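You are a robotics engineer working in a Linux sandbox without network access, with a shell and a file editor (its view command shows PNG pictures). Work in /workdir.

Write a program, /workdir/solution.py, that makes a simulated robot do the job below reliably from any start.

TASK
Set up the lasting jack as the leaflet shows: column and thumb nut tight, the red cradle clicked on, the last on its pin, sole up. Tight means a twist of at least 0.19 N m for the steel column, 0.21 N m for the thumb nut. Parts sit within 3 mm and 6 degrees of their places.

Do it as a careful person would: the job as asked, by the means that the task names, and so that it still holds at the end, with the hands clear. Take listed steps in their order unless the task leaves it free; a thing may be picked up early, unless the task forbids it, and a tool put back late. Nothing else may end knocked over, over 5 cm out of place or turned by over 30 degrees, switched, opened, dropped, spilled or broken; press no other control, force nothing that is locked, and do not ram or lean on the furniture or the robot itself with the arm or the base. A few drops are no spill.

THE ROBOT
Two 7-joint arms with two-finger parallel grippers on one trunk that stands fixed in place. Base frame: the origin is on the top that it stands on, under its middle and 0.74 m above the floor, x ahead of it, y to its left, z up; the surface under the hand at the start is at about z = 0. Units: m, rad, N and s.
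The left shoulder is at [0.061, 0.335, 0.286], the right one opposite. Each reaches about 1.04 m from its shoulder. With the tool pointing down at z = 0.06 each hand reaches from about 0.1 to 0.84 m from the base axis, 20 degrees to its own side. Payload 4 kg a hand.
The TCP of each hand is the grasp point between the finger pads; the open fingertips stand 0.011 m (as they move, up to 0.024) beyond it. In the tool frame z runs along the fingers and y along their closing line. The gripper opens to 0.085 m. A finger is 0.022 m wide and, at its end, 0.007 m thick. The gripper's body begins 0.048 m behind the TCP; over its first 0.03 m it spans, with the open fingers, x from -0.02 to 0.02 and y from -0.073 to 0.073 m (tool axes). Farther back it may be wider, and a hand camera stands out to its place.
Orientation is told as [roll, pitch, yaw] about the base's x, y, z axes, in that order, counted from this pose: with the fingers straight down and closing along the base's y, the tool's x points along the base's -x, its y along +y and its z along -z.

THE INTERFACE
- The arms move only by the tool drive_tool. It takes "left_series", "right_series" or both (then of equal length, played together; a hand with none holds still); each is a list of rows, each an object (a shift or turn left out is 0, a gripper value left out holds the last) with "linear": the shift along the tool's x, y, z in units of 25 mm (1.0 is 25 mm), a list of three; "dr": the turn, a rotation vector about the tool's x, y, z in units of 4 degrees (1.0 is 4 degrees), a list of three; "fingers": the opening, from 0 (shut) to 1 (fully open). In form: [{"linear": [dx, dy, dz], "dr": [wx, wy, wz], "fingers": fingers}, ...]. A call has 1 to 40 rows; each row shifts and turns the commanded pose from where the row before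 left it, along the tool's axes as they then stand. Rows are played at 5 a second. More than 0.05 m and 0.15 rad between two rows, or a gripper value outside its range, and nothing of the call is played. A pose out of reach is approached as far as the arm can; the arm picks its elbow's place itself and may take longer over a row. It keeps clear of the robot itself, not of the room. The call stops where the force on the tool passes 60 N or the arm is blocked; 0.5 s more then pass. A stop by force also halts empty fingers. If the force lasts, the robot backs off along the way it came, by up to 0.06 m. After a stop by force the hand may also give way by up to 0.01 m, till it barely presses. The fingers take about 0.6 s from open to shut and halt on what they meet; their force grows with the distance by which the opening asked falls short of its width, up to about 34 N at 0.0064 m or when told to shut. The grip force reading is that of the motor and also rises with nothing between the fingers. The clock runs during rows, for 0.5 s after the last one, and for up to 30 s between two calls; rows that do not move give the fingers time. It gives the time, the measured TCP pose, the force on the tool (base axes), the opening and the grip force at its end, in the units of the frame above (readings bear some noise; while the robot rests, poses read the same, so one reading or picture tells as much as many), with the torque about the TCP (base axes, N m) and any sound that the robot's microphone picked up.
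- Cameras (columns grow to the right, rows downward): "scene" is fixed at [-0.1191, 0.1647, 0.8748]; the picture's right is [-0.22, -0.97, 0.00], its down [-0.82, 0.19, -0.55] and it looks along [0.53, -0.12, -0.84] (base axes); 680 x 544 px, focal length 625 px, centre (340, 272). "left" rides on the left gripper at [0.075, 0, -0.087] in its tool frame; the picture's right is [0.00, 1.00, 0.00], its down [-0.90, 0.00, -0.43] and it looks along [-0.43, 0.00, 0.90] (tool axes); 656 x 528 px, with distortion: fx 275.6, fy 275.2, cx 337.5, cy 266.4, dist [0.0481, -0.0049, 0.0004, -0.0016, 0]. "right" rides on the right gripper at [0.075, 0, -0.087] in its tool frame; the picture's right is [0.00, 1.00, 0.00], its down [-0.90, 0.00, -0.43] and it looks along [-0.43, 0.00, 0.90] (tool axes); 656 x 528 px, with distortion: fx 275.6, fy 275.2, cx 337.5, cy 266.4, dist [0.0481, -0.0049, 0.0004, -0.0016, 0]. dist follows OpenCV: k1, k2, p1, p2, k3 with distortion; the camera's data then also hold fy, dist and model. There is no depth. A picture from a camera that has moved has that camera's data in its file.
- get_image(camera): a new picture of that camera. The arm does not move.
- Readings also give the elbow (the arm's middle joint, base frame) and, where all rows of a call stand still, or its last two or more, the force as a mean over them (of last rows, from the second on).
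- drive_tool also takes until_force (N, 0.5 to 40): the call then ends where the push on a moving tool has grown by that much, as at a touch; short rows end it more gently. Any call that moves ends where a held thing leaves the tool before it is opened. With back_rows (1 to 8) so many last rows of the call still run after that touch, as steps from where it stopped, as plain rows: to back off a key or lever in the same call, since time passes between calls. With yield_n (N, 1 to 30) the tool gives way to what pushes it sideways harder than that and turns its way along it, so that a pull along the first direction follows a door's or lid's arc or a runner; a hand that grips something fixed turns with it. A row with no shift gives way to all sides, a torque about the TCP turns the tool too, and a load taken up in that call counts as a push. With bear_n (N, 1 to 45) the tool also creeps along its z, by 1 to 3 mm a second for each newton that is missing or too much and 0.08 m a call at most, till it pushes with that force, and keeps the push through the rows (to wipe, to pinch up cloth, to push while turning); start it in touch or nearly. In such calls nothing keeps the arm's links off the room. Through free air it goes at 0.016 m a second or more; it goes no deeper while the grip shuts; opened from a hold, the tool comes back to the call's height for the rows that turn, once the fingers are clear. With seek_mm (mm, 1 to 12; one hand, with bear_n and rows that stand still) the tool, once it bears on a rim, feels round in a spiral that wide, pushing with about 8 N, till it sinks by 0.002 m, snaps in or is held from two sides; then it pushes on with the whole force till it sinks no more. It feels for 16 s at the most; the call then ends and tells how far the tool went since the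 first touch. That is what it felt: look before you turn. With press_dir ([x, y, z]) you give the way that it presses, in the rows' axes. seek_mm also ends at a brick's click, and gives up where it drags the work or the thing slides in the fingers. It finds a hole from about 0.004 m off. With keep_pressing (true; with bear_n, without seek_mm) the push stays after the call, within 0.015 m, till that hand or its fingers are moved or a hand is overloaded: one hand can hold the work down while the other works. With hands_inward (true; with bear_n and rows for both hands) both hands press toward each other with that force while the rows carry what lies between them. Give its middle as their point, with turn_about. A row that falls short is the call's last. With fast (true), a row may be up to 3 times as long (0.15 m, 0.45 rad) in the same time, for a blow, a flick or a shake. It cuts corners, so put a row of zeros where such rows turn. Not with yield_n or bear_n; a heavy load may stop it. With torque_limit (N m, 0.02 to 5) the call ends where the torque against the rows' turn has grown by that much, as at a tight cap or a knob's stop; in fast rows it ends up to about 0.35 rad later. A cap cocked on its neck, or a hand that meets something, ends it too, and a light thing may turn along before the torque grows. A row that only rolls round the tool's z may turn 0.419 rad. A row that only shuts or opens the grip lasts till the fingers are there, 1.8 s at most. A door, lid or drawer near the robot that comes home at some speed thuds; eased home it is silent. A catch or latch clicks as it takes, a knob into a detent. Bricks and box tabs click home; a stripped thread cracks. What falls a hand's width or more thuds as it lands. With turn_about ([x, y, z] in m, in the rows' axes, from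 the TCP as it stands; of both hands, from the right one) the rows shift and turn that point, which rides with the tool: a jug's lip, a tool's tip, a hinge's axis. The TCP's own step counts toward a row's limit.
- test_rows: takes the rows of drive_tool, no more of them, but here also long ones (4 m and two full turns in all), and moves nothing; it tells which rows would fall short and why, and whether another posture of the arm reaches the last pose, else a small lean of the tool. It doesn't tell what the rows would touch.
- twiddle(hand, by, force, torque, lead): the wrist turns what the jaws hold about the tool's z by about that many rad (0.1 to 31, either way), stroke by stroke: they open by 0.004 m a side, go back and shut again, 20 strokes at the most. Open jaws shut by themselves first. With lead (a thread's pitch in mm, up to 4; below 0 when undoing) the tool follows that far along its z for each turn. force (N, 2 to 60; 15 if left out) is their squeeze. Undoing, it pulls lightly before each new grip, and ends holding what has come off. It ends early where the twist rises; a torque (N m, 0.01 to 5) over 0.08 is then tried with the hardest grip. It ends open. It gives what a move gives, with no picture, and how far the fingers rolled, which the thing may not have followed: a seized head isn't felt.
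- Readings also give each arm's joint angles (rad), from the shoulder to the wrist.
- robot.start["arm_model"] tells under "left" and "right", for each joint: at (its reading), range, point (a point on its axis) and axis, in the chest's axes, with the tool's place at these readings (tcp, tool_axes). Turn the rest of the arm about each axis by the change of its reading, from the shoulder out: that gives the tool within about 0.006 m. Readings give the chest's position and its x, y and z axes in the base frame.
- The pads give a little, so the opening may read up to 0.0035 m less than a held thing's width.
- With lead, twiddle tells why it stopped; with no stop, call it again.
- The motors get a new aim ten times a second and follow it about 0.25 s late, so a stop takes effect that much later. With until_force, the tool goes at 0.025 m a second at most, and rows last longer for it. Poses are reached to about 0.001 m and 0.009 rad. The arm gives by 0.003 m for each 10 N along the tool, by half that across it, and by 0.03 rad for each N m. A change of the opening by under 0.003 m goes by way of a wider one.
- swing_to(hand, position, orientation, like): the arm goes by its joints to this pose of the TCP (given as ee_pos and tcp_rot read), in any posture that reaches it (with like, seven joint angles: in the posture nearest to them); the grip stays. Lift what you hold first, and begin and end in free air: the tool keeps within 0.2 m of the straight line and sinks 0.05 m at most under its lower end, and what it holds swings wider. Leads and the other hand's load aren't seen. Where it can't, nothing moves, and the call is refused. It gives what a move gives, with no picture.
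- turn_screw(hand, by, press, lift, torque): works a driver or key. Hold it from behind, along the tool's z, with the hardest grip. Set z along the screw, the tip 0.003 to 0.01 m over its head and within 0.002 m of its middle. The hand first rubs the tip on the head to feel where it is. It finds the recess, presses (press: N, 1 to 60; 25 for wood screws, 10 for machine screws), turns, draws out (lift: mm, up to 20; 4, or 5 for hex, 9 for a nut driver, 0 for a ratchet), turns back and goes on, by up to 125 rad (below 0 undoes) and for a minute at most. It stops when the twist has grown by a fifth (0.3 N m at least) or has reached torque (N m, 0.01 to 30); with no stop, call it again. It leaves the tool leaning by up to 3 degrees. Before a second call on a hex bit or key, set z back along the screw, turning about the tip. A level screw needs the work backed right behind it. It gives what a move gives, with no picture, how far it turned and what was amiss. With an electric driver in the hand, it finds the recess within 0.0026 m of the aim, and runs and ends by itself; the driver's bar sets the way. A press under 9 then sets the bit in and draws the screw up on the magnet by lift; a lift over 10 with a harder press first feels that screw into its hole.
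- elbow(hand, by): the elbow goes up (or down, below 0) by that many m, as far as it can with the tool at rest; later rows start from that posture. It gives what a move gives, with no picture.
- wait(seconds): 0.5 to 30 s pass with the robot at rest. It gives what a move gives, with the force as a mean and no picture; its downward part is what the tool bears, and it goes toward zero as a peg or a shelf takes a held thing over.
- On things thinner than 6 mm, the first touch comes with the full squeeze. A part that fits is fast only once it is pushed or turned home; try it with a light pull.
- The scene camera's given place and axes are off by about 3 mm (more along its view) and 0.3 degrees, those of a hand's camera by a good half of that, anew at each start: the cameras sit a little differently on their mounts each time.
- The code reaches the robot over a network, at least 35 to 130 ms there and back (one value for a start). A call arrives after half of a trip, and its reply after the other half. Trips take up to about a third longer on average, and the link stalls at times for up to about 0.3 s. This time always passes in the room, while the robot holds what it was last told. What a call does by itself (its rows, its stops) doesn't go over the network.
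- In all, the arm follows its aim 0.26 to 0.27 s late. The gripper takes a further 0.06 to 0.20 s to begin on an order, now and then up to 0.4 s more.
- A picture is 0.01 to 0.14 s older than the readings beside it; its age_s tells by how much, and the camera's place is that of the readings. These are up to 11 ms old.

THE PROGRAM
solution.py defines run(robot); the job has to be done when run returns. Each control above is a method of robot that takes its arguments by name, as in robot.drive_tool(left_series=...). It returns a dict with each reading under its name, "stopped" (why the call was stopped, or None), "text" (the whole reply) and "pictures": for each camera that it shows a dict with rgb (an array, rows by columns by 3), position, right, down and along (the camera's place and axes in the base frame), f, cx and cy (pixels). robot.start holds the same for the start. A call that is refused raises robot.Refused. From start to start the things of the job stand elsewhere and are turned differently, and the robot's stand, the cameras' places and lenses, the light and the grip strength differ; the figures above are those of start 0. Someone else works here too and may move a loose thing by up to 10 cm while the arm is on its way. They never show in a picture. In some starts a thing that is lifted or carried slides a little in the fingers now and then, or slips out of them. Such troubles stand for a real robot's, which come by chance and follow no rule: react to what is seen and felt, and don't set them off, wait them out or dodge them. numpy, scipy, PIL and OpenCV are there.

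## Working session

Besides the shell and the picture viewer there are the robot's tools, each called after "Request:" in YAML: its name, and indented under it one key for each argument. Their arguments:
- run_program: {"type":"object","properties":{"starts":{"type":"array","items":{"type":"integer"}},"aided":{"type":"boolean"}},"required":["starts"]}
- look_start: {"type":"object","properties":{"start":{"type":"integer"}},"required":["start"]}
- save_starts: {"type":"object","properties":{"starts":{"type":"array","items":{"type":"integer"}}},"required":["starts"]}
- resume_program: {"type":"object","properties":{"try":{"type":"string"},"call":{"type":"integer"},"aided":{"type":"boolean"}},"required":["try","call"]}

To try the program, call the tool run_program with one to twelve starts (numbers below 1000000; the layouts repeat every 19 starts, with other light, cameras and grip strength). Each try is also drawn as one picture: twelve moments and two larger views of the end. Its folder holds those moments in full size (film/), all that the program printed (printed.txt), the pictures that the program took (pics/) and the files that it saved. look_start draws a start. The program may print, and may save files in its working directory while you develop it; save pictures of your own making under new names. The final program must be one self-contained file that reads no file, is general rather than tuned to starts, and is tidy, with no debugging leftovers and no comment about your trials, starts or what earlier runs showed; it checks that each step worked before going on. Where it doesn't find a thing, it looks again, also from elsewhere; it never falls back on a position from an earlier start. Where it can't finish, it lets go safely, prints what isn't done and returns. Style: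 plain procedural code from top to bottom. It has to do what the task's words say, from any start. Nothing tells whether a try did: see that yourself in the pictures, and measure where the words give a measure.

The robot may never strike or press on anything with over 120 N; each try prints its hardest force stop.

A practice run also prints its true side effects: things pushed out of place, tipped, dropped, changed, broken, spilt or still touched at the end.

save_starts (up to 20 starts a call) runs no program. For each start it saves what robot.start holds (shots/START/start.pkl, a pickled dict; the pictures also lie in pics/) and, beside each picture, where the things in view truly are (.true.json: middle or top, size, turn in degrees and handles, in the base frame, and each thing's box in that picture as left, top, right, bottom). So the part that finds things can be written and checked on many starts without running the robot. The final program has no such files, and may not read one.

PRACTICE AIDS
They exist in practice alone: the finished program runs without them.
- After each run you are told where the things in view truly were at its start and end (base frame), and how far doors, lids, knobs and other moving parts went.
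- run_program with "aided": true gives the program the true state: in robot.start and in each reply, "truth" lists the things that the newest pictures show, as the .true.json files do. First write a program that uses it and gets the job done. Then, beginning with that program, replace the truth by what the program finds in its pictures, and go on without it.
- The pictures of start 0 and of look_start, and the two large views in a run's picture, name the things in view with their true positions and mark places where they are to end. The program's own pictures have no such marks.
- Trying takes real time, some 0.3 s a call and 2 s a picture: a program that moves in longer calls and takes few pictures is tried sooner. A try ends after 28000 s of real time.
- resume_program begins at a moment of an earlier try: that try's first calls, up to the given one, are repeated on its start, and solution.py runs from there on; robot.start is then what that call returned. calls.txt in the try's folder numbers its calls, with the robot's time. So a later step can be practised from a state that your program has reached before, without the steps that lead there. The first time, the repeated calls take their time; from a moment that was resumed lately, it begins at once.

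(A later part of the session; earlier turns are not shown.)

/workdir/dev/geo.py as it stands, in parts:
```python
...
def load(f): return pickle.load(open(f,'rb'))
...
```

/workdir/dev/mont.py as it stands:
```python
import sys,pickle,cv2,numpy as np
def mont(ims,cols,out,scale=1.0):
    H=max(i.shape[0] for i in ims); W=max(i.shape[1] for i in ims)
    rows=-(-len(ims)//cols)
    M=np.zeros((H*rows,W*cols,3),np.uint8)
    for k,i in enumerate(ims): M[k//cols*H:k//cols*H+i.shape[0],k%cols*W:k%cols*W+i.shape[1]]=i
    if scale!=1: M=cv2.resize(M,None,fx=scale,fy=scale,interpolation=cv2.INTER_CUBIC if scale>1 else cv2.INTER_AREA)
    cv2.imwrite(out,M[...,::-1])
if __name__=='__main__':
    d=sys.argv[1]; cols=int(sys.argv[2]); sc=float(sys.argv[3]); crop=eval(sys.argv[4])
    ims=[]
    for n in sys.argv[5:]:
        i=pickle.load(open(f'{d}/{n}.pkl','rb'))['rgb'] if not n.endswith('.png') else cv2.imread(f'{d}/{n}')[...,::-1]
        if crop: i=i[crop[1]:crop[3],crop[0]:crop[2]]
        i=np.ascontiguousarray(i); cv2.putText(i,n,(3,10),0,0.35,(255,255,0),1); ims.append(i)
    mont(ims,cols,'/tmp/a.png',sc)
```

View /tmp/a.png

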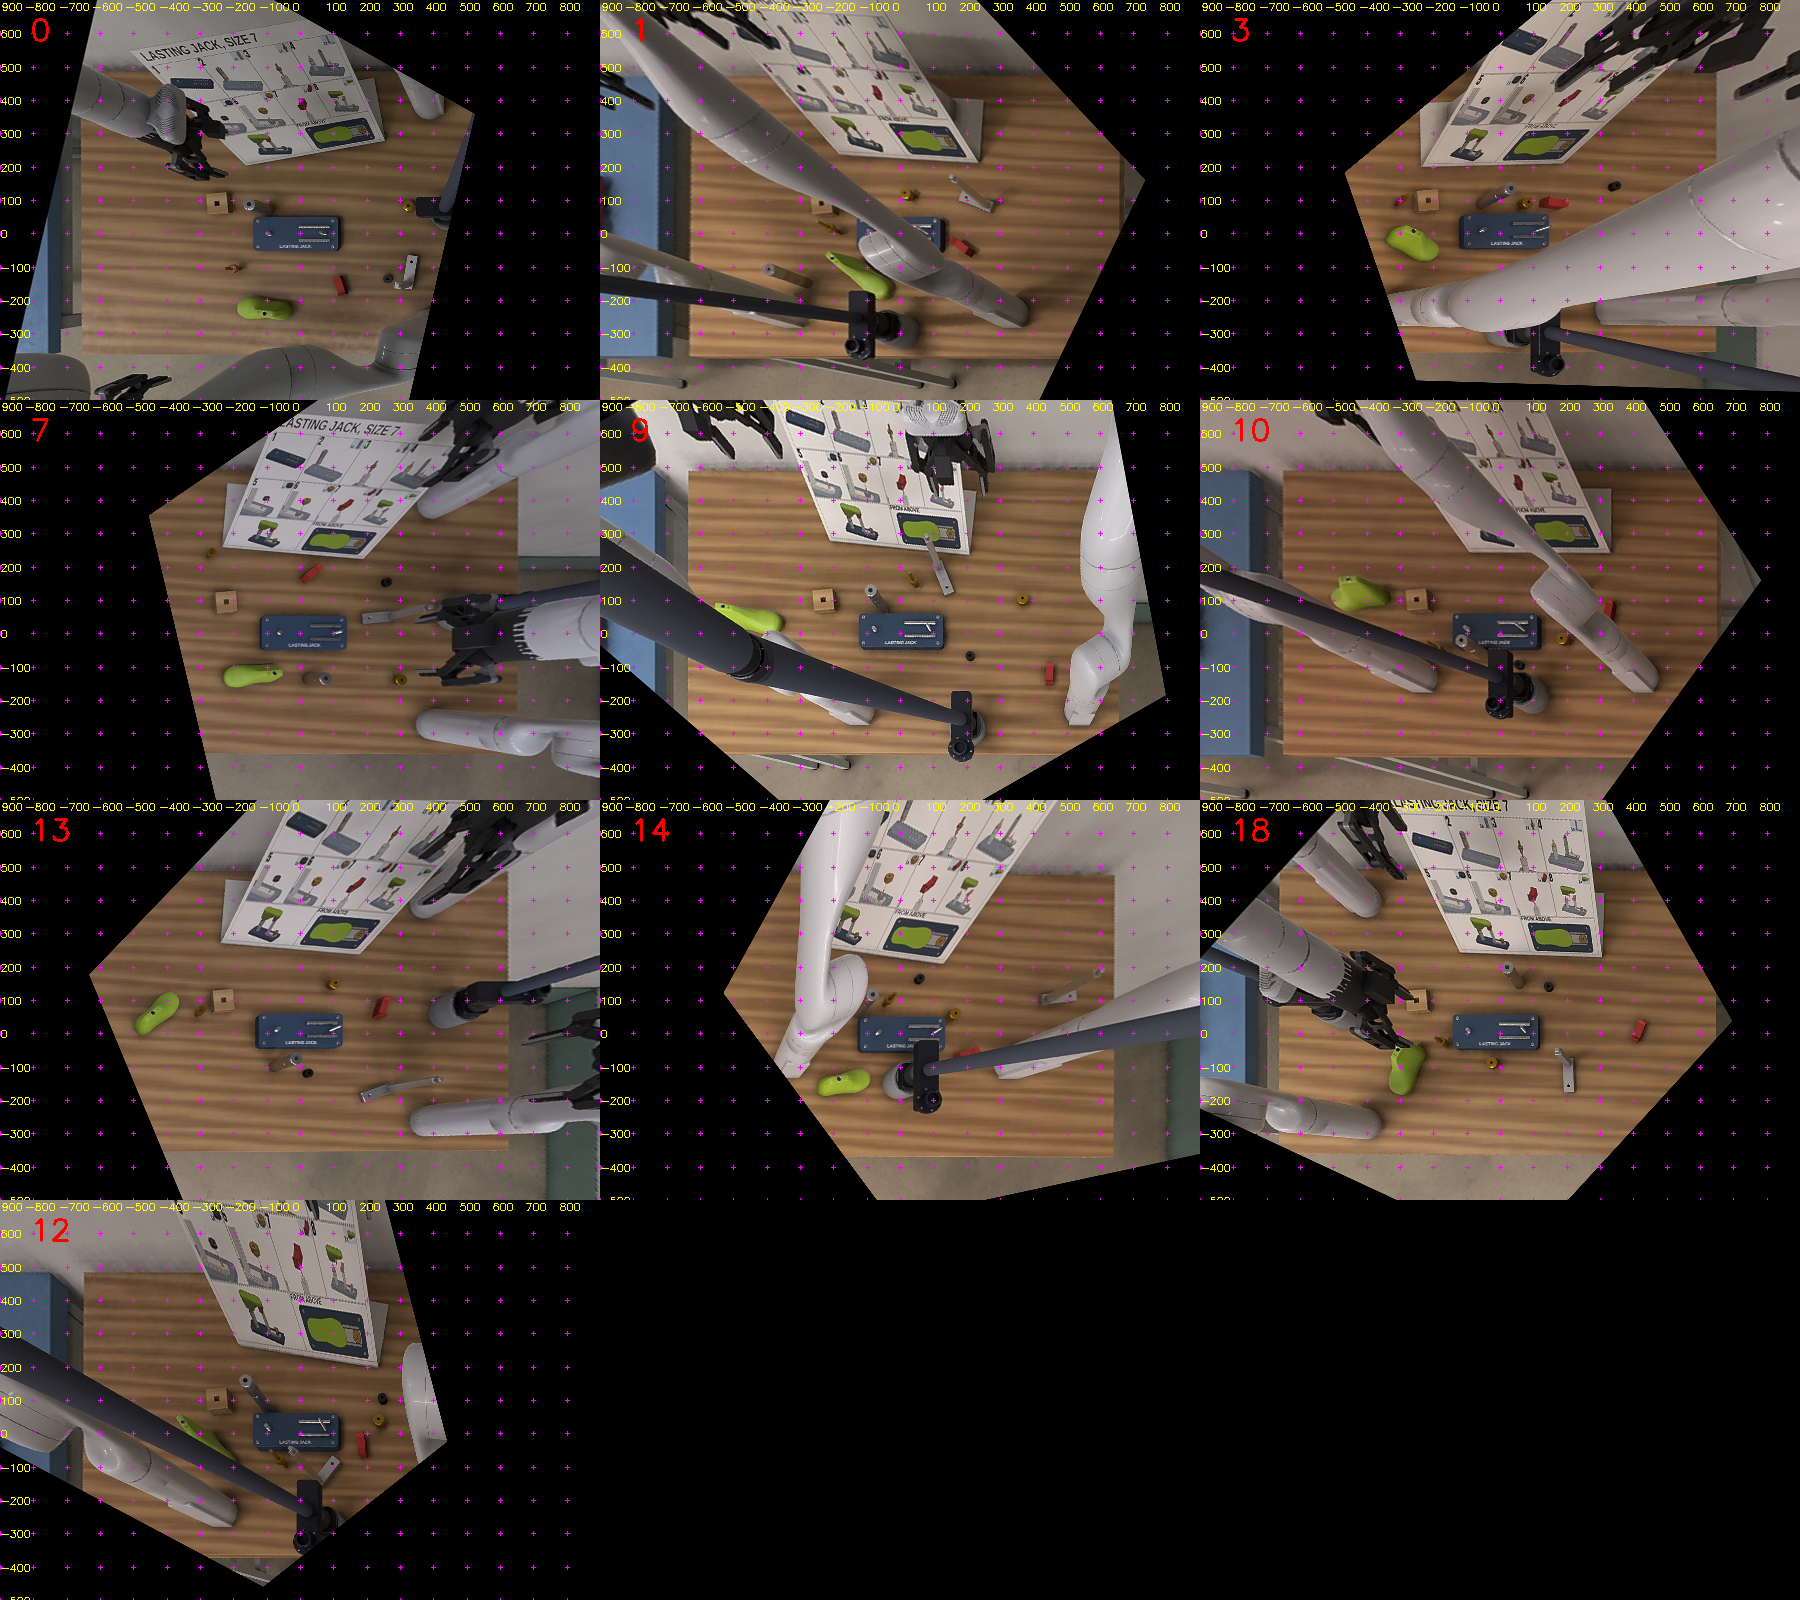

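```bash
mkdir -p /workdir/src; cd /workdir/src; cat > a_base.py <<'E'
"""Sets up the lasting jack: column, pin, slide, spacer, nut, cradle, last.

Lengths are in m, except in the drawings of the parts (mm). Poses are 4 x 4
matrices. A grasp is the pose of the tool in the frame of the part it holds.
"""
import cv2
import numpy as np
from scipy.optimize import least_squares
from scipy.spatial import ConvexHull
from scipy.spatial.transform import Rotation

HANDS = ("left", "right")
OTHER = {"left": "right", "right": "left"}
SIDE = {"left": 1, "right": -1}
OPEN = 0.085
UP = np.array([0.0, 0.0, 1.0])
RANDOM = np.random.default_rng(0)

LINK = {}   # the robot
READ = {}   # its newest readings
ARM = {}    # the kinematics of each arm
MOUNT = {}  # each camera's deviation from its given place
ROOM = {}   # the bench's outline, the wall, the colour of the wood
WHERE = {}  # the pose of each thing that lies or is fitted somewhere
HELD = {}   # for each hand that holds a part: its name and the grasp


class Trouble(Exception):
    """A step did not work out; the text says why."""


# ---------------------------------------------------------------- poses

def pose(position=(0, 0, 0), turn=(0, 0, 0)):
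    """A pose from a position and a rotation vector or matrix."""
    T = np.eye(4)
    T[:3, :3] = turn if np.ndim(turn) == 2 else cv2.Rodrigues(np.array(turn, float))[0]
    T[:3, 3] = position
    return T


def spin(angle):
    return pose(turn=(0, 0, angle))


def inverse(T):
    return pose(-T[:3, 3] @ T[:3, :3], T[:3, :3].T)


def apply(T, points):
    return np.asarray(points) @ T[:3, :3].T + T[:3, 3]


def unit(v):
    return v / (np.linalg.norm(v, axis=-1, keepdims=True) + 1e-12)


def squared_up(R):
    u, _, vt = np.linalg.svd(R)
    return u @ vt


def turn_between(A, B):
    """The rotation vector from pose A to pose B, in A's axes."""
    return Rotation.from_matrix(A[:3, :3].T @ B[:3, :3]).as_rotvec()


def gap(A, B):
    return np.linalg.norm(A[:3, 3] - B[:3, 3])


def raised(T, height):
    return pose((0, 0, height)) @ T


def backed(T, distance):
    return T @ pose((0, 0, -distance))


def pointing(position, along, closing):
    """A tool pose from the way the fingers point and the line they close on."""
    return pose(position, np.column_stack([np.cross(closing, along), closing, along]))


DOWN = pose(turn=np.diag([-1.0, 1.0, -1.0]))


# ---------------------------------------------------------------- the things

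def lathe(profile, at=(0, 0), sides=24):
    a = np.arange(sides) * 2 * np.pi / sides
    return np.array([np.c_[at[0] + r * np.cos(a), at[1] + r * np.sin(a), np.full(sides, z)]
                     for r, z in profile])


def block(x0, x1, y0, y1, z0, z1):
    return np.array([[(x0, y0, z), (x1, y0, z), (x1, y1, z), (x0, y1, z)] for z in (z0, z1)], float)


def rounded_slab(half_x, half_y, radius, height):
    a = np.concatenate([np.linspace(0, np.pi / 2, 5) + k * np.pi / 2 for k in range(4)])
    corner = np.repeat([(1, 1), (-1, 1), (-1, -1), (1, -1)], 5, 0) * (half_x - radius, half_y - radius)
    outline = corner + radius * np.c_[np.cos(a), np.sin(a)]
    return np.array([np.c_[outline, np.full(20, z)] for z in (0, height)])


def last_body():
    # Cross sections from heel to toe: x, middle y, sole z, top z, four half widths going up.
    sections = [
        (-77.3, 0.5, 3.8, 22.0, 4.7, 4.0, 3.0, 2.0), (-74, 1.0, 0.7, 44.3, 14.9, 10.5, 6.1, 2.3),
        (-69, 1.0, 0.3, 61.8, 20.5, 15.7, 8.5, 3.9), (-61, 1.0, 0.3, 66.0, 25.8, 20.0, 10.5, 7.7),
        (-45, 0.4, 0.3, 66.0, 26.8, 20.2, 12.4, 8.7), (-20, 0.0, 0.3, 66.0, 25.8, 20.3, 12.0, 7.0),
        (-8, 0.0, 0.3, 60.4, 26.6, 20.4, 13.4, 6.3), (6, 0.1, 0.0, 48.5, 28.9, 24.0, 14.5, 5.7),
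        (20, 0.5, 0.0, 37.6, 31.5, 27.7, 16.7, 5.3), (36, 0.8, 0.0, 31.2, 33.2, 31.3, 18.4, 5.6),
        (52, 1.6, 0.0, 26.5, 30.6, 29.4, 17.8, 5.7), (64, 1.8, 0.6, 24.0, 25.6, 24.5, 15.8, 4.8),
        (72, 2.3, 2.3, 20.6, 17.5, 17.5, 12.2, 4.2), (77.4, 2.3, 7.9, 15.1, 6.3, 5.7, 2.4, 2.2)]
    rings = []
    for x, y, sole, top, w0, w1, w2, w3 in sections:
        height = top - sole
        welt = min(7, 0.3 * height)
        half = np.array([(0.85 * w0, 0), (0.97 * w0, 0.35 * welt), (w0, welt),
                         (w1, welt + 0.45 * (height - welt)), (w2, welt + 0.85 * (height - welt)), (w3, height)])
        rings.append(np.c_[np.full(12, x), np.vstack([half, half[::-1] * (-1, 1)]) + (y, sole)])
    return np.array(rings)


def cradle_body():
    stations = [(-29, 22), (-27, 22), (-20, 16), (20, 16), (27, 22), (29, 22)]
    return np.array([[(-11, y, 0), (-11, y, z), (11, y, z), (11, y, 0)] for y, z in stations], float)


def leaflet_body():
    return np.array([[(x, -96, 0), (x, 96, 0), (x, 70, 265)] for x in (-210, 210)], float)


def bore(radius, at, z):
    """The mouth of a hole, drawn as a thin disc."""
    return lathe([(radius, z), (radius, z + 0.05)], at, 16)


def make_model(colour, solids, round_=False, smooth=False):
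    """A mesh of stacked rings, with samples of its edges and of its skin."""
    vertices, faces, boxes, count = [], [], [], 0
    for rings in solids:
        m, n = rings.shape[:2]
        i = np.arange(n)
        j = (i + 1) % n
        for a in count + n * np.arange(m - 1):
            faces += [np.c_[a + i, a + j, a + n + j], np.c_[a + i, a + n + j, a + n + i]]
        end = count + m * n
        faces += [np.c_[count + j, count + i, np.full(n, end)], np.c_[end - n + i, end - n + j, np.full(n, end + 1)]]
        v = np.vstack([rings.reshape(-1, 3), rings[0].mean(0), rings[-1].mean(0)]) / 1000
        vertices.append(v)
        boxes.append((pose((v.max(0) + v.min(0)) / 2), np.ptp(v, axis=0) / 2))
        count = end + 2
    V, F = np.vstack(vertices), np.vstack(faces)
    corners = V[F]
    cross = np.cross(corners[:, 1] - corners[:, 0], corners[:, 2] - corners[:, 0])
    normals, areas = unit(cross), np.linalg.norm(cross, axis=1) / 2
    size = np.ptp(V, axis=0).max()

    owner = {(f[k], f[(k + 1) % 3]): i for i, f in enumerate(F) for k in range(3)}
    edges = []
    for (a, b), f in owner.items():
        g = owner[b, a]
        if a < b and normals[f] @ normals[g] < 0.99999:
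            n = max(1, round(np.linalg.norm(V[a] - V[b]) / (0.0012 + size / 50)))
            edges += [(*(V[a] + (V[b] - V[a]) * (k + 0.5) / n), *unit(V[b] - V[a]), f, g) for k in range(n)]
    edges = np.array(edges)
    pair = edges[:, 6:].astype(int)
    crease = ((normals[pair[:, 0]] * normals[pair[:, 1]]).sum(1) < 0.88) & (not smooth)

    n = int(np.clip(areas.sum() / 0.004 ** 2, 200, 2000))
    on_face = RANDOM.choice(len(F), n, p=areas / areas.sum())
    skin = (corners[on_face] * RANDOM.dirichlet((1, 1, 1), n)[:, :, None]).sum(1)
    volumes = np.linalg.det(corners)
    return dict(colour=colour, round=round_, size=size, vertices=V, corners=corners, normals=normals, boxes=boxes,
                edge=edges[:, :3], tangent=edges[:, 3:6], pair=pair, crease=crease, skin=skin, on_face=on_face,
                cloud=np.vstack([skin, edges[:, :3]]), centre=volumes @ corners.sum(1) / 4 / volumes.sum())


SHORT_STUD, LONG_STUD, POST = -75.0, 88.0, 21.5
LAST_HOLE = (-41.6, 1.2, 66.0)
MODEL = {
    "plate": make_model("blue", [
        rounded_slab(124.8, 49.9, 12, 15.8), block(13, 103, 15.6, 23, 16, 20.3), block(13, 103, -23, -15.6, 16, 20.3),
        lathe([(6, 16), (6, 27), (5, 28)], (SHORT_STUD, 0), 12), lathe([(4, 16), (4, 44), (3, 45)], (LONG_STUD, 0), 12)]
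        + [bore(4.7, (x, y), 16.85) for x in (-110, 110) for y in (-38, 38)]),
    "leaflet": make_model("paper", [leaflet_body()]),
    "holder": make_model("pine", [block(-30, 30, -30, 30, 0, 16), block(-7, 7, -7, 7, 16, 16.05)]),
    "column": make_model("steel", [lathe([(16, 0), (16, 51), (16.5, 52), (16.5, 75), (6, 75), (6, 55)])], True),
    "pin": make_model("brass", [lathe([(5.7, 0), (5.7, 20), (12.5, 20), (12.5, 28), (4.7, 28), (4.7, 50.5),
                                       (3.2, 52)])], True),
    "slide": make_model("steel", [block(-50, 50, -15, 15, 0, 10), block(-44, -26, -9, 9, 10, 104.5),
                                  block(-40, -30, -5, 5, 104.5, 113), bore(4.5, (31.5, 0), 10)]),
    "spacer": make_model("black", [lathe([(4.4, 4.4), (4.4, 0), (13, 0), (13, 9), (4.4, 9), (4.4, 4.6)])], True),
    "nut": make_model("brass", [lathe([(4.3, 8.9), (4.3, 0), (10, 0), (10, 6), (16, 6), (16, 18), (4.3, 18),
                                       (4.3, 9.1)])], True),
    "cradle": make_model("red", [cradle_body()]),
    "last": make_model("green", [last_body(), bore(5.5, LAST_HOLE[:2], 66.05)], smooth=True),
}
E
cat > b_arm.py <<'E'


# ---------------------------------------------------------------- kinematics

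def learn_arms(start):
    chest = np.array(start["chest position"])
    for hand in HANDS:
        given = start["arm_model"][hand]
        arm = ARM[hand] = dict(at=np.array(given["at"]), range=np.array(given["range"]),
                               points=np.array(given["point"]) + chest, axes=unit(np.array(given["axis"])),
                               tool=pose(given["tcp"] + chest, squared_up(np.transpose(given["tool_axes"]))))
        T, points, axes = forward(hand, np.zeros(7))
        arm.update(signs=np.sign(axes.sum(1)), shoulder=points[1], upright=T[:3, :3],
                   lengths=np.diff([points[1, 2], points[3, 2], points[5, 2], T[2, 3]]))


def forward(hand, q):
    """The tool's pose at these joint angles, and each joint's point and axis."""
    arm = ARM[hand]
    R, shift = np.eye(3), np.zeros(3)
    points, axes = np.zeros((7, 3)), np.zeros((7, 3))
    for i in range(7):
        points[i], axes[i] = R @ arm["points"][i] + shift, R @ arm["axes"][i]
        R = R @ cv2.Rodrigues(arm["axes"][i] * (q[i] - arm["at"][i]))[0]
        shift = points[i] - R @ arm["points"][i]
    return pose(shift, R) @ arm["tool"], points, axes


def follow(hand, q, goal):
    """The posture that the arm takes when it is driven from q to a pose close by."""
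    for _ in range(3):
        T, points, axes = forward(hand, q)
        error = np.r_[goal[:3, 3] - T[:3, 3], cv2.Rodrigues(goal[:3, :3] @ T[:3, :3].T)[0].ravel()]
        J = np.r_[np.cross(axes, T[:3, 3] - points).T, axes.T]
        q = q + J.T @ np.linalg.solve(J @ J.T + 1e-5 * np.eye(6), error)
    return q


def within_range(hand, q, spare=0.06):
    low, high = ARM[hand]["range"].T
    return bool(np.all(q > low + spare) and np.all(q < high - spare) and q[3] > 0.3)


def zyz(R, sign):
    return [np.arctan2(sign * R[1, 2], sign * R[0, 2]), sign * np.arccos(np.clip(R[2, 2], -1, 1)),
            np.arctan2(sign * R[2, 1], -sign * R[2, 0])]


def postures(hand, goal, swivels=(0.0, 0.3, -0.3, 0.65, -0.65)):
    """Yields elbow-up postures that reach the pose, the most natural first."""
    arm = ARM[hand]
    upper, fore, reach = arm["lengths"]
    wrist = goal[:3, 3] - reach * goal[:3, 2] - arm["shoulder"]
    span = np.linalg.norm(wrist)
    if not 0.25 < span < upper + fore - 0.008:
        return
    way = wrist / span
    along = (upper ** 2 - fore ** 2 + span ** 2) / (2 * span)
    top = unit(UP - way * way[2]) * np.sqrt(upper ** 2 - along ** 2)
    for swivel in swivels:
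        elbow = along * way + top * np.cos(swivel) + np.cross(way, top) * np.sin(swivel) * SIDE[hand]
        z, f = elbow / upper, (wrist - elbow) / fore
        y = unit(np.cross(z, f))
        shoulder = min((zyz(np.column_stack([np.cross(y, z), y, z]), s) for s in (1, -1)), key=lambda a: abs(a[2]))
        rest = np.array([np.cross(y, f), y, f]) @ goal[:3, :3] @ arm["upright"].T
        q = np.r_[shoulder, np.arccos(z @ f), zyz(rest, 1)] * arm["signs"]
        if within_range(hand, q):
            q = follow(hand, q, goal)
            if within_range(hand, q):
                yield q


# ---------------------------------------------------------------- clearance

def fingertip(width):
    """How far the fingertips stand beyond the TCP at this opening."""
    return 0.024 - 0.057 + np.sqrt(0.057 ** 2 - (width / 2 - 0.005) ** 2)


def hand_boxes(width):
    """The hand as boxes in the tool frame: pose, half sizes and padding of each."""
    y, z = width / 2, fingertip(width)
    bars = [((y + 0.004, z), (y + 0.004, z - 0.012), 0.011, 0.004, 0.0),
            ((y + 0.0075, z - 0.010), (y + 0.0075, z - 0.042), 0.011, 0.0075, 0.0),
            ((y + 0.004, z - 0.047), (y + 0.032, z - 0.047), 0.018, 0.007, 0.001),
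            ((y + 0.026, z - 0.048), (0.062, -0.078), 0.018, 0.007, 0.002),
            ((y + 0.010, z - 0.046), (0.016, -0.084), 0.018, 0.005, 0.001)]
    boxes = []
    for a, b, half_x, thick, padding in bars:
        for side in (1, -1):
            a3, b3 = np.array([0, side * a[0], a[1]]), np.array([0, side * b[0], b[1]])
            along = unit(b3 - a3)
            boxes.append((pointing((a3 + b3) / 2, along, np.array([0, along[2], -along[1]])),
                          (half_x, thick, np.linalg.norm(b3 - a3) / 2), padding))
    return boxes + [(pose(centre), half, padding) for centre, half, padding in [
        ((0, 0, -0.075), (0.019, 0.030, 0.026), 0.001), ((0, 0, -0.088), (0.018, 0.066, 0.012), 0.003),
        ((0.021, 0, -0.099), (0.077, 0.018, 0.019), 0.004), ((0.050, 0, -0.150), (0.033, 0.047, 0.014), 0.004),
        ((0, 0, -0.205), (0, 0, 0.090), 0.046)]]


def part_boxes(name, grasp):
    return [(inverse(grasp) @ T, half, 0.0) for T, half in MODEL[name]["boxes"]]


def pack(boxes):
    return tuple(np.array(column, float) for column in zip(*boxes))


def beads(a, b, radius, step=0.03):
    """A rod as a row of balls (x, y, z, radius)."""
    line = np.linspace(a, b, int(np.linalg.norm(np.subtract(a, b)) / step) + 2)
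    return np.c_[line, np.full(len(line), radius)]


def as_balls(points, radius=0.0):
    return np.c_[points, np.full(len(points), radius)]


def stand_balls():
    """The pole with its bracket and the feet of the arms."""
    rods = [beads((0, 0, 0.1), (0, 0, 1.0), 0.026), beads((0, 0, 0), (0, 0, 0.06), 0.05)]
    rods += [beads((-0.1, y, 0.095), (0.058, y, 0.095), 0.016, 0.012) for y in (-0.018, 0, 0.018)]
    for hand in HANDS:
        x, y, z = ARM[hand]["shoulder"]
        rods += [beads((x, y, 0), (x, y, 0.17), 0.05, 0.02), beads((x, y, 0.2), (x, y, z), 0.062)]
    return np.vstack(rods)


def limb_balls(points):
    elbow = points[3]
    return np.vstack([beads(0.6 * points[1] + 0.4 * elbow, elbow, 0.06), beads(elbow, points[5], 0.055)])


def arm_balls(hand, q=None, width=None):
    """A whole arm with its hand, as an obstacle."""
    T, points, _ = forward(hand, joints(hand) if q is None else q)
    balls = [limb_balls(points), beads(points[1], points[3], 0.06)]
    for box, half, padding in hand_boxes(opening(hand) if width is None else width):
        grid = np.meshgrid(*[np.linspace(-h, h, int(np.ceil(h / 0.006)) + 1) for h in half])
        balls.append(as_balls(apply(T @ box, np.reshape(grid, (3, -1)).T), padding))
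    return np.vstack(balls)


def obstacles(hand, without=(), other_arm=True):
    """Everything that this hand must keep clear of, as balls."""
    balls = [stand_balls()] + ([arm_balls(OTHER[hand])] if other_arm else [])
    for name, T in WHERE.items():
        if name not in without:
            balls.append(as_balls(apply(T, MODEL[name]["cloud"]), 0.012 if name == "leaflet" else 0.0005))
    if other_arm and OTHER[hand] in HELD:
        name, grasp = HELD[OTHER[hand]]
        if name not in without:
            balls.append(as_balls(apply(tool(OTHER[hand]) @ inverse(grasp), MODEL[name]["cloud"])))
    return np.vstack(balls)


def box_gap(T, packed, balls):
    """The least distance between boxes that ride on the pose T and the balls."""
    frames, halves, paddings = packed
    local = apply(inverse(T), balls[:, :3])
    extent = np.einsum("bij,bj->bi", np.abs(frames[:, :3, :3]), halves) + paddings[:, None]
    low, high = (frames[:, :3, 3] - extent).min(0), (frames[:, :3, 3] + extent).max(0)
    near = (np.maximum(low - local, local - high).max(1) - balls[:, 3]) < 0.04
    if not near.any():
        return 0.04
    beyond = np.abs((local[near] - frames[:, None, :3, 3]) @ frames[:, :3, :3]) - halves[:, None]
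    distance = np.linalg.norm(np.maximum(beyond, 0), axis=2) + np.minimum(beyond.max(2), 0)
    return min(0.04, (distance - paddings[:, None] - balls[near, 3]).min())


def hand_gap(T, packed, balls):
    """The same, with the bench and the wall counted in."""
    frames, halves, paddings = packed
    world = T @ frames
    least = box_gap(T, packed, balls)
    for plane in ROOM["planes"]:
        height = world[:, :3, 3] @ plane[:3] + plane[3]
        least = min(least, (height - (np.abs(plane[:3] @ world[:, :3, :3]) * halves).sum(1) - paddings).min())
    return least


def arm_gap(hand, q, packed, balls):
    """The least distance from the hand or its arm to anything else."""
    T, points, _ = forward(hand, q)
    least = hand_gap(T, packed, np.vstack([balls, beads(points[1], 0.3 * points[1] + 0.7 * points[3], 0.055)]))
    for a, b, radius in ((0.6 * points[1] + 0.4 * points[3], points[3], 0.06), (points[3], points[5], 0.055)):
        share = np.clip((balls[:, :3] - a) @ (b - a) / ((b - a) @ (b - a)), 0, 1)
        distance = np.linalg.norm(balls[:, :3] - a - share[:, None] * (b - a), axis=1) - balls[:, 3]
        ends = ROOM["planes"] @ np.c_[np.r_[a, 1], np.r_[b, 1]]
        least = min(least, distance.min() - radius, ends.min() - radius)
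    return least


def carried_boxes(hand):
    return pack(hand_boxes(opening(hand)) + (part_boxes(*HELD[hand]) if hand in HELD else []))


def between(A, B, step, turn_step):
    """Evenly spaced poses after A, up to and with B."""
    turn = turn_between(A, B)
    n = int(max(1, np.ceil(gap(A, B) / step), np.ceil(np.linalg.norm(turn) / turn_step)))
    return [pose(A[:3, 3] + (B[:3, 3] - A[:3, 3]) * s, (A @ pose(turn=turn * s))[:3, :3])
            for s in np.arange(1, n + 1) / n]


def drivable(hand, q, goals, packed, balls, margin):
    """The posture after straight moves through the goals, or None if they can't be made."""
    for goal in goals:
        for T in between(forward(hand, q)[0], goal, 0.02, 0.2):
            q = follow(hand, q, T)
            if not within_range(hand, q, 0.03) or gap(forward(hand, q)[0], T) > 0.002:
                return None
            if arm_gap(hand, q, packed, balls) < margin:
                return None
    return q


def swingable(hand, a, b, packed, balls, margin):
    n = int(np.abs(b - a) @ (0.5, 0.6, 0.4, 0.5, 0.25, 0.3, 0.12) / 0.025) + 2
    shares = sorted(np.arange(1, n) / n, key=lambda s: (s * n) % 4)
    return all(arm_gap(hand, a + (b - a) * s, packed, balls) >= margin for s in shares)


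def route(hand, start, goal, packed, balls):
    """Postures that lead from start to goal with room to spare, or None."""
    margin = min(0.022, 0.9 * arm_gap(hand, start, packed, balls), 0.9 * arm_gap(hand, goal, packed, balls))

    def free(*stops):
        return all(swingable(hand, a, b, packed, balls, margin) for a, b in zip(stops, stops[1:]))

    def over(q, height):
        T = forward(hand, q)[0]
        for _ in range(int(max(0, height - T[2, 3]) / 0.02)):
            T = raised(T, 0.02)
            higher = follow(hand, q, T)
            if not within_range(hand, higher):
                break
            q = higher
        return q

    if free(start, goal):
        return [goal]
    for height in (0.13, 0.2, 0.28, 0.38):
        a, b = over(start, height), over(goal, height)
        if free(a, b) and free(start, a) and free(b, goal):
            return [a, b, goal]
    a, b = (high if free(low, high) else low for low, high in ((start, over(start, 0.25)), (goal, over(goal, 0.25))))
    for attempt in range(60):
        via = (a + b + parking(hand) * (attempt % 2)) / (2 + attempt % 2)
        via += RANDOM.normal(size=7) * (0.5, 0.3, 0.2, 0.3, 0.3, 0.3, 1.0) * min(1, attempt / 10)
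        if within_range(hand, via) and arm_gap(hand, via, packed, balls) > margin and free(a, via, b):
            return [a, via, b, goal]
    return None


# ---------------------------------------------------------------- moving

def call(control, **arguments):
    try:
        reply = getattr(LINK["robot"], control)(**arguments)
    except LINK["robot"].Refused as refusal:
        raise Trouble(f"{control} was refused: {refusal}") from refusal
    READ.update(reply)
    return reply


def tool(hand):
    return pose(READ[hand + "_ee_pos"], Rotation.from_euler("xyz", READ[hand + "_tcp_rot"]).as_matrix()) @ DOWN


def joints(hand):
    return np.array(READ[hand + "_joint angles"])


def opening(hand):
    return float(np.clip(READ[hand + "_grip_width"], 0, OPEN))


def rows_between(A, B, step=0.03, turn_step=0.13):
    rows = []
    for T in between(A, B, step, turn_step):
        rows.append({"linear": (apply(inverse(A), T[:3, 3]) / 0.025).tolist(),
                     "dr": (turn_between(A, T) / np.radians(4)).tolist()})
        A = T
    return rows


def drive(hand, rows, **options):
    return call("drive_tool", **{hand + "_series": rows}, **options)


def glide(hand, goal, step=0.02, **options):
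    """A straight move; tells why it stopped short, if it did."""
    return drive(hand, rows_between(tool(hand), goal, max(step, gap(tool(hand), goal) / 36)) + [{}] * 3,
                 **options)["stopped"]


def settle(hand, goal, tolerance=0.0004):
    """Brings the tool to the pose as exactly as the arm allows."""
    for _ in range(5):
        stopped = glide(hand, goal)
        check_hold(hand)
        error = apply(inverse(goal), tool(hand)[:3, 3]) * (1, 1, 0.4)
        if stopped or np.linalg.norm(error) < tolerance and np.linalg.norm(turn_between(tool(hand), goal)) < 0.008:
            break
    if gap(tool(hand), goal) > 0.004:
        raise Trouble(f"the {hand} hand fell short of its aim")


def set_fingers(hand, width):
    drive(hand, [{"fingers": float(np.clip(width / OPEN, 0, 1))}, {}, {}])


def check_hold(hand):
    """Notices a part that has left the fingers."""
    if hand in HELD and opening(hand) < HELD_WIDTH[hand] - 0.006:
        name, grasp = HELD.pop(hand)
        ROOM["lost at"] = (tool(hand) @ inverse(grasp))[:3, 3]
        raise Trouble(f"the {name} slipped out of the fingers")


HELD_WIDTH = {}


def swing(hand, goal):
    """Goes to a posture along the straight line between the joint angles."""
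    start = joints(hand)
    hops = int(np.ceil((np.abs(goal - start) / (0.8, 0.6, 0.8, 0.7, 1.0, 0.9, 2.6)).max()))
    for hop in range(1, hops + 1):
        q = start + (goal - start) * hop / hops
        T = forward(hand, q)[0]
        reply = call("swing_to", hand=hand, position=T[:3, 3].tolist(), like=q.tolist(),
                     orientation=Rotation.from_matrix((T @ DOWN)[:3, :3]).as_euler("xyz").tolist())
        check_hold(hand)
        if reply["stopped"]:
            raise Trouble(f"the {hand} arm was stopped on its way: {reply['stopped']}")


def parking(hand):
    """The posture in which an idle arm is out of the way."""
    return np.array([0, -0.3, 0, 1.3, 0, 1.1, 0]) * ARM[hand]["signs"] + (0, 0, 0, 0, 0, 0, ARM[hand]["roll"])


def travel(hand, goal):
    """Takes the arm to a posture, round whatever is in between."""
    stops = route(hand, joints(hand), goal, carried_boxes(hand), obstacles(hand))
    if stops is None:
        raise Trouble(f"there is no free way for the {hand} arm")
    for q in stops:
        if np.abs(q - joints(hand)).max() > 0.04:
            swing(hand, q)


def park(hand):
    if np.abs(joints(hand) - parking(hand)).max() > 0.15:
        travel(hand, parking(hand))
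E
cd /workdir; cat > /tmp/t1.py <<'E'
import pickle,time
exec(open('/workdir/src/a_base.py').read()+open('/workdir/src/b_arm.py').read())
np.set_printoptions(precision=3,suppress=True,linewidth=200)
st=pickle.load(open('/workdir/shots/3/start.pkl','rb')); READ.update(st); learn_arms(st)
for n,m in MODEL.items(): print(n,len(m['corners']),len(m['edge']),len(m['cloud']),m['centre'])
for h in HANDS:
    print(ARM[h]['signs'],ARM[h]['lengths'],ARM[h]['upright'])
    for yaw in (0,1,-1,2,-2,3):
        t=time.time(); q=list(postures(h,pose((0.4,SIDE[h]*0.335,0.2))@spin(yaw)@DOWN)); print(yaw,q[:2],time.time()-t)
E
python3 /tmp/t1.py
```

```text
plate 512 856 2856 [ 0.001 -0.     0.008]
leaflet 12 294 2294 [0.    0.023 0.088]
holder 32 280 994 [0.    0.    0.008]
column 288 1104 1728 [-0.    -0.     0.037]
pin 336 744 944 [0.    0.    0.024]
slide 112 408 1452 [-0.018  0.     0.032]
spacer 288 456 656 [ 0.    -0.     0.004]
nut 384 720 948 [-0.     0.     0.011]
cradle 48 212 562 [-0.    -0.     0.009]
last 400 1574 3364 [-0.009  0.001  0.022]
[-1.  1.  1.  1.  1.  1.  1.] [0.421 0.314 0.31 ] [[-1. -0. -0.]
 [ 0. -1.  0.]
 [-0.  0.  1.]]
0 [array([ 0.745,  0.281,  0.95 ,  2.024, -0.277,  0.969, -2.796]), array([-0.738,  0.342, -0.917,  1.979,  0.327,  0.975,  2.804])] 0.012325286865234375
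1 [array([-0.014,  0.211,  0.006,  2.001, -0.001,  0.93 ,  2.162]), array([ 0.745,  0.281,  0.95 ,  2.024, -0.277,  0.969,  2.487])] 0.015416622161865234
-1 [array([-0.014,  0.211,  0.006,  2.001, -0.001,  0.93 , -2.121]), array([ 0.745,  0.281,  0.95 ,  2.024, -0.277,  0.969, -1.796])] 0.015575647354125977
2 [array([-0.014,  0.211,  0.006,  2.001, -0.001,  0.93 ,  1.162]), array([ 0.744,  0.281,  0.95 ,  2.024, -0.277,  0.969,  1.487])] 0.014214515686035156
-2 [array([-0.014,  0.211,  0.006,  2.001, -0.001,  0.93 , -1.121]), array([ 0.745,  0.281,  0.95 ,  2.024, -0.277,  0.969, -0.796])] 0.015030384063720703
3 [array([-0.014,  0.211,  0.006,  2.001, -0.001,  0.93 ,  0.162]), array([ 0.745,  0.281,  0.95 ,  2.024, -0.277,  0.969,  0.488])] 0.014211177825927734
[ 1.  1. -1.  1. -1.  1. -1.] [0.421 0.314 0.31 ] [[-1. -0.  0.]
 [ 0. -1.  0.]
 [ 0.  0.  1.]]
0 [array([ 0.744,  0.281,  0.95 ,  2.024, -0.277,  0.969, -2.795]), array([-0.739,  0.342, -0.917,  1.979,  0.327,  0.975,  2.804])] 0.013368606567382812
1 [array([-0.014,  0.211,  0.006,  2.001, -0.002,  0.93 , -2.121]), array([ 0.744,  0.281,  0.95 ,  2.024, -0.277,  0.969, -1.795])] 0.014986515045166016
-1 [array([-0.014,  0.211,  0.006,  2.001, -0.002,  0.93 ,  2.162]), array([ 0.744,  0.281,  0.95 ,  2.024, -0.277,  0.969,  2.488])] 0.014971494674682617
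2 [array([-0.014,  0.21 ,  0.006,  2.001, -0.002,  0.93 , -1.121]), array([ 0.744,  0.281,  0.95 ,  2.024, -0.277,  0.969, -0.795])] 0.015180110931396484
-2 [array([-0.014,  0.21 ,  0.006,  2.001, -0.002,  0.93 ,  1.162]), array([ 0.744,  0.281,  0.95 ,  2.024, -0.277,  0.969,  1.488])] 0.015227794647216797
3 [array([-0.014,  0.21 ,  0.006,  2.001, -0.002,  0.93 , -0.121]), array([ 0.744,  0.281,  0.95 ,  2.024, -0.277,  0.969,  0.205])] 0.014731168746948242
```

```bash
cd /workdir/src; sed -i 's/ \* ARM\[hand\]\["signs"\] + (0, 0, 0, 0, 0, 0, ARM\[hand\]\["roll"\])//' b_arm.py; cat > /workdir/dev/x1.py <<'E'
import pickle
CAMERA_AT=np.array([0.075,0,-0.087])
def aim(eye,target,yaw):
    along=unit(np.subtract(target,eye)); axis=np.cross(-UP,along)
    R=pose(turn=unit(axis)*np.arccos(-along[2]))@spin(yaw)@DOWN
    return pose(eye)@R@pose(-CAMERA_AT)
N=[0]
def snap(cam):
    if cam!='scene': drive(cam,[{}]*2)
    r=call('get_image',camera=cam); p=r['pictures'][cam]
    ok,buf=cv2.imencode('.png',p['rgb'])
    pickle.dump({**p,'rgb':buf,'cam':cam,'read':{k:v for k,v in READ.items() if k.startswith(('left','right'))},'truth':r.get('truth')},open('v%02d.pkl'%N[0],'wb')); N[0]+=1
def run(robot):
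    np.set_printoptions(precision=3,suppress=True,linewidth=200)
    LINK['robot']=robot; READ.update(robot.start); learn_arms(robot.start); ROOM['planes']=np.array([[0,0,1.,0]])
    pickle.dump({k:v for k,v in robot.start.items() if k!='pictures'},open('start.pkl','wb'))
    for h in HANDS: glide(h,raised(tool(h),max(0,0.36-tool(h)[2,3])),0.04)
    park('right')
    for h in HANDS:
        s=SIDE[h]
        for eye,t,yaw in [((0.45,0.14,0.48),(0.52,0.10),np.pi),((0.30,0.14,0.50),(0.25,0.08),np.pi),((0.30,0.27,0.50),(0.28,0.55),np.pi/2*3),((0.48,0.20,0.50),(0.85,0.15),np.pi)]:
            T=aim(np.array(eye)*(1,s,1),(t[0],t[1]*s,0),yaw*s); q=next(postures(h,T)); t0=READ['clock']
            travel(h,q); snap(h); print(h,q,np.abs(joints(h)-q).max(),gap(tool(h),T),READ['clock']-t0)
        t0=READ['clock']; park(h); print('park',joints(h),READ['clock']-t0)
    snap('scene')
E
cd /workdir; cat src/a_base.py src/b_arm.py dev/x1.py > solution.py
```

```text
(no output)
```

Request:
run_program:
  starts: [14,0]
  aided: true

```text
start 14: the program ran to its end; ended at 67 s after 34 calls; force stops 0; side effects: none; picture: runs/011_start14/film.png
truly, at the start (base frame, m): brass pin middle [0.233, 0.047, 0.026], turned 12.0 degrees; toe slide middle [0.252, -0.47, 0.057], turned -83.0 degrees; black spacer middle [0.309, -0.057, 0.005], turned -169.0 degrees; green last middle [-0.004, 0.17, 0.033], turned -168.0 degrees; steel column middle [0.211, 0.125, 0.038], turned -60.0 degrees; thumb nut middle [0.199, -0.154, 0.009], turned 140.0 degrees; toe cradle middle [0.082, -0.193, 0.011], turned -160.0 degrees; leaflet middle [0.479, 0.066, 0.133], turned -98.0 degrees; pin holder middle [0.23, 0.23, 0.008], turned -85.0 degrees
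truly, at the end (base frame, m): brass pin middle [0.233, 0.047, 0.026], turned 12.0 degrees; toe slide middle [0.252, -0.47, 0.057], turned -83.0 degrees; black spacer middle [0.309, -0.057, 0.005], turned -169.0 degrees; green last middle [-0.004, 0.17, 0.033], turned -168.0 degrees; steel column middle [0.211, 0.125, 0.038], turned -60.0 degrees; thumb nut middle [0.199, -0.154, 0.009], turned 140.0 degrees; toe cradle middle [0.082, -0.193, 0.011], turned -160.0 degrees
left [ 0.549  0.043  0.008  1.584  0.003  1.348 -0.541] 0.156094547133719 0.0004552152753248373 11.200000000000001
left [ 0.726 -0.155  0.012  1.645 -0.153  1.648 -0.726] 0.040062019385646686 0.00044780940880538925 2.799999999999997
left [ 0.761  0.07   0.007  1.654  0.347  1.795 -2.312] 0.1306265068126144 0.0004449184010655383 6.600000000000001
left [ 0.478 -0.124  0.017  1.918  0.288  0.753 -0.612] 0.03252247759203564 0.00023327671877889066 7.700000000000003
park [ 0.002 -0.3   -0.003  1.299  0.007  1.101 -0.007] 2.6999999999999957
right [ 0.549  0.043  0.008  1.585  0.003  1.348 -0.541] 0.10210201858145196 0.0001884169126301823 3.3999999999999986
right [ 0.726 -0.155  0.012  1.645 -0.154  1.648 -0.726] 0.056375861340809075 0.00036089699759819305 2.8000000000000043
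right [ 0.761  0.07   0.007  1.654  0.347  1.795 -2.312] 0.14660590889277095 0.00016580681653612997 6.600000000000001
right [ 0.479 -0.124  0.017  1.918  0.288  0.753 -0.612] 0.015207176950273016 0.0002624169349008852 7.799999999999997
park [ 0.002 -0.3    0.     1.3    0.003  1.1    0.   ] 2.700000000000003

start 0: the program ran to its end; ended at 64 s after 33 calls; force stops 0; side effects: none; picture: runs/011_start0/film.png
truly, at the start (base frame, m): brass pin middle [0.626, 0.162, 0.026], turned -67.0 degrees; toe slide middle [0.116, 0.174, 0.057], turned -100.0 degrees; black spacer middle [0.183, 0.194, 0.005], turned -64.0 degrees; green last middle [0.545, 0.282, 0.033], turned -95.0 degrees; steel column middle [0.538, -0.014, 0.038], turned 78.0 degrees; thumb nut middle [0.118, -0.022, 0.009], turned 37.0 degrees; toe cradle middle [0.322, 0.214, 0.011], turned 18.0 degrees; leaflet middle [0.413, -0.276, 0.133], turned -170.0 degrees; pin holder middle [0.68, -0.03, 0.008], turned -175.0 degrees
truly, at the end (base frame, m): brass pin middle [0.626, 0.162, 0.026], turned -67.0 degrees; toe slide middle [0.116, 0.174, 0.057], turned -100.0 degrees; black spacer middle [0.183, 0.194, 0.005], turned -64.0 degrees; green last middle [0.545, 0.282, 0.033], turned -95.0 degrees; steel column middle [0.538, -0.014, 0.038], turned 78.0 degrees; thumb nut middle [0.118, -0.022, 0.009], turned 37.0 degrees; toe cradle middle [0.322, 0.214, 0.011], turned 18.0 degrees
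left [ 0.549  0.043  0.008  1.584  0.003  1.348 -0.541] 0.007958972271499345 0.0002555555504299683 8.0
left [ 0.726 -0.155  0.012  1.645 -0.154  1.648 -0.727] 0.040445625098811666 0.00037727191913068333 2.8999999999999986
left [ 0.761  0.07   0.007  1.654  0.347  1.795 -2.312] 0.13067106287480643 0.00044683125765485667 6.600000000000001
left [ 0.479 -0.124  0.017  1.918  0.288  0.753 -0.612] 0.029186606888503552 0.0003549987840265727 7.800000000000001
park [-0.007 -0.3   -0.005  1.3    0.     1.1   -0.003] 2.799999999999997
right [ 0.549  0.043  0.008  1.584  0.003  1.348 -0.541] 0.11094852612379989 0.0005027390134780928 3.5
right [ 0.727 -0.155  0.012  1.645 -0.154  1.648 -0.727] 0.04953556757165967 0.0005142417338271555 2.8999999999999986
right [ 0.761  0.071  0.007  1.654  0.347  1.795 -2.312] 0.14060293337863378 0.00019636542156494202 6.600000000000001
right [ 0.479 -0.124  0.017  1.918  0.288  0.753 -0.612] 0.021409559560329534 0.00022812094516824294 7.800000000000004
park [ 0.009 -0.295  0.007  1.29   0.002  1.114  0.   ] 2.799999999999997
```

```bash
cd /workdir; cat > dev/vm.py <<'E'
import sys,pickle,cv2,glob,numpy as np
from mont import mont
def ld(f):
    p=pickle.load(open(f,'rb')); p['rgb']=cv2.imdecode(p['rgb'],1); return p
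if __name__=='__main__':
    cols=int(sys.argv[1]); sc=float(sys.argv[2]); ims=[]
    for f in sys.argv[3:]:
        i=ld(f)['rgb']; cv2.putText(i,f[-18:],(3,12),0,0.45,(255,255,0),1); ims.append(i)
    mont(ims,cols,'/tmp/a.png',sc)
E
python3 dev/vm.py 5 0.58 runs/011_start14/v*.pkl runs/011_start0/v*.pkl; ls -la --time-style=full-iso runs/011_start14 runs/011_start0 | cut -c30-; cat runs/011_start14/calls.txt | tr '\n' ';'
```

```text
4096 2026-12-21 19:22:20.759819084 +0000 .
4096 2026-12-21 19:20:27.035815165 +0000 ..
 644 1970-01-01 00:00:00.000000000 +0000 calls.txt
4096 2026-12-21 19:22:20.739819084 +0000 film
1933 1970-01-01 00:00:00.000000000 +0000 film.png
4096 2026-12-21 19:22:07.652558292 +0000 pics
1062 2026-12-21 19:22:06.220843146 +0000 printed.txt
4940 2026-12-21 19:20:26.939815162 +0000 solution.py
4576 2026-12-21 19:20:30.870060055 +0000 start.pkl
1490 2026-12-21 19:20:57.852577148 +0000 v00.pkl
4799 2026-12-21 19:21:02.783286068 +0000 v01.pkl
6333 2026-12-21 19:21:12.608536349 +0000 v02.pkl
0001 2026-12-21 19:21:24.332152286 +0000 v03.pkl
2398 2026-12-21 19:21:34.764420916 +0000 v04.pkl
8583 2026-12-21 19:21:40.160237965 +0000 v05.pkl
3507 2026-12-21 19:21:50.428062941 +0000 v06.pkl
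3870 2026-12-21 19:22:02.627818459 +0000 v07.pkl
5033 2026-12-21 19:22:07.715818635 +0000 v08.pkl



4096 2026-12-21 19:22:24.627819218 +0000 .
4096 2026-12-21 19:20:27.035815165 +0000 ..
 663 1970-01-01 00:00:00.000000000 +0000 calls.txt
4096 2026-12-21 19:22:24.607819217 +0000 film
4665 1970-01-01 00:00:00.000000000 +0000 film.png
4096 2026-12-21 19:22:13.164831555 +0000 pics
1088 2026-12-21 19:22:11.607818769 +0000 printed.txt
4940 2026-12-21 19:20:27.045755562 +0000 solution.py
4571 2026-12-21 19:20:30.868824923 +0000 start.pkl
3318 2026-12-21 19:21:02.474577009 +0000 v00.pkl
6624 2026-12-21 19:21:07.508617544 +0000 v01.pkl
6023 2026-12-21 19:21:17.731816912 +0000 v02.pkl
2566 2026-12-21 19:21:29.751472451 +0000 v03.pkl
0514 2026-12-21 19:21:40.182669417 +0000 v04.pkl
7266 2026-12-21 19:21:45.707523974 +0000 v05.pkl
5675 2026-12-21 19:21:55.918364269 +0000 v06.pkl
1066 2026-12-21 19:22:08.104740334 +0000 v07.pkl
5256 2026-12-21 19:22:13.223940204 +0000 v08.pkl
1 1.7 s drive_tool;2 3.1 s drive_tool;3 7.8 s swing_to;4 12.4 s swing_to;5 17.6 s swing_to;6 22.6 s swing_to;7 23.6 s drive_tool;8 23.7 s get_image;9 25.4 s swing_to;10 26.4 s drive_tool;11 26.5 s get_image;12 32.0 s swing_to;13 33.0 s drive_tool;14 33.0 s get_image;15 36.4 s swing_to;16 39.7 s swing_to;17 40.7 s drive_tool;18 40.7 s get_image;19 43.4 s swing_to;20 45.8 s swing_to;21 46.8 s drive_tool;22 46.9 s get_image;23 48.7 s swing_to;24 49.6 s drive_tool;25 49.7 s get_image;26 55.2 s swing_to;27 56.2 s drive_tool;28 56.3 s get_image;29 59.7 s swing_to;30 63.0 s swing_to;31 64.0 s drive_tool;32 64.1 s get_image;33 66.7 s swing_to;34 66.8 s get_image;
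```

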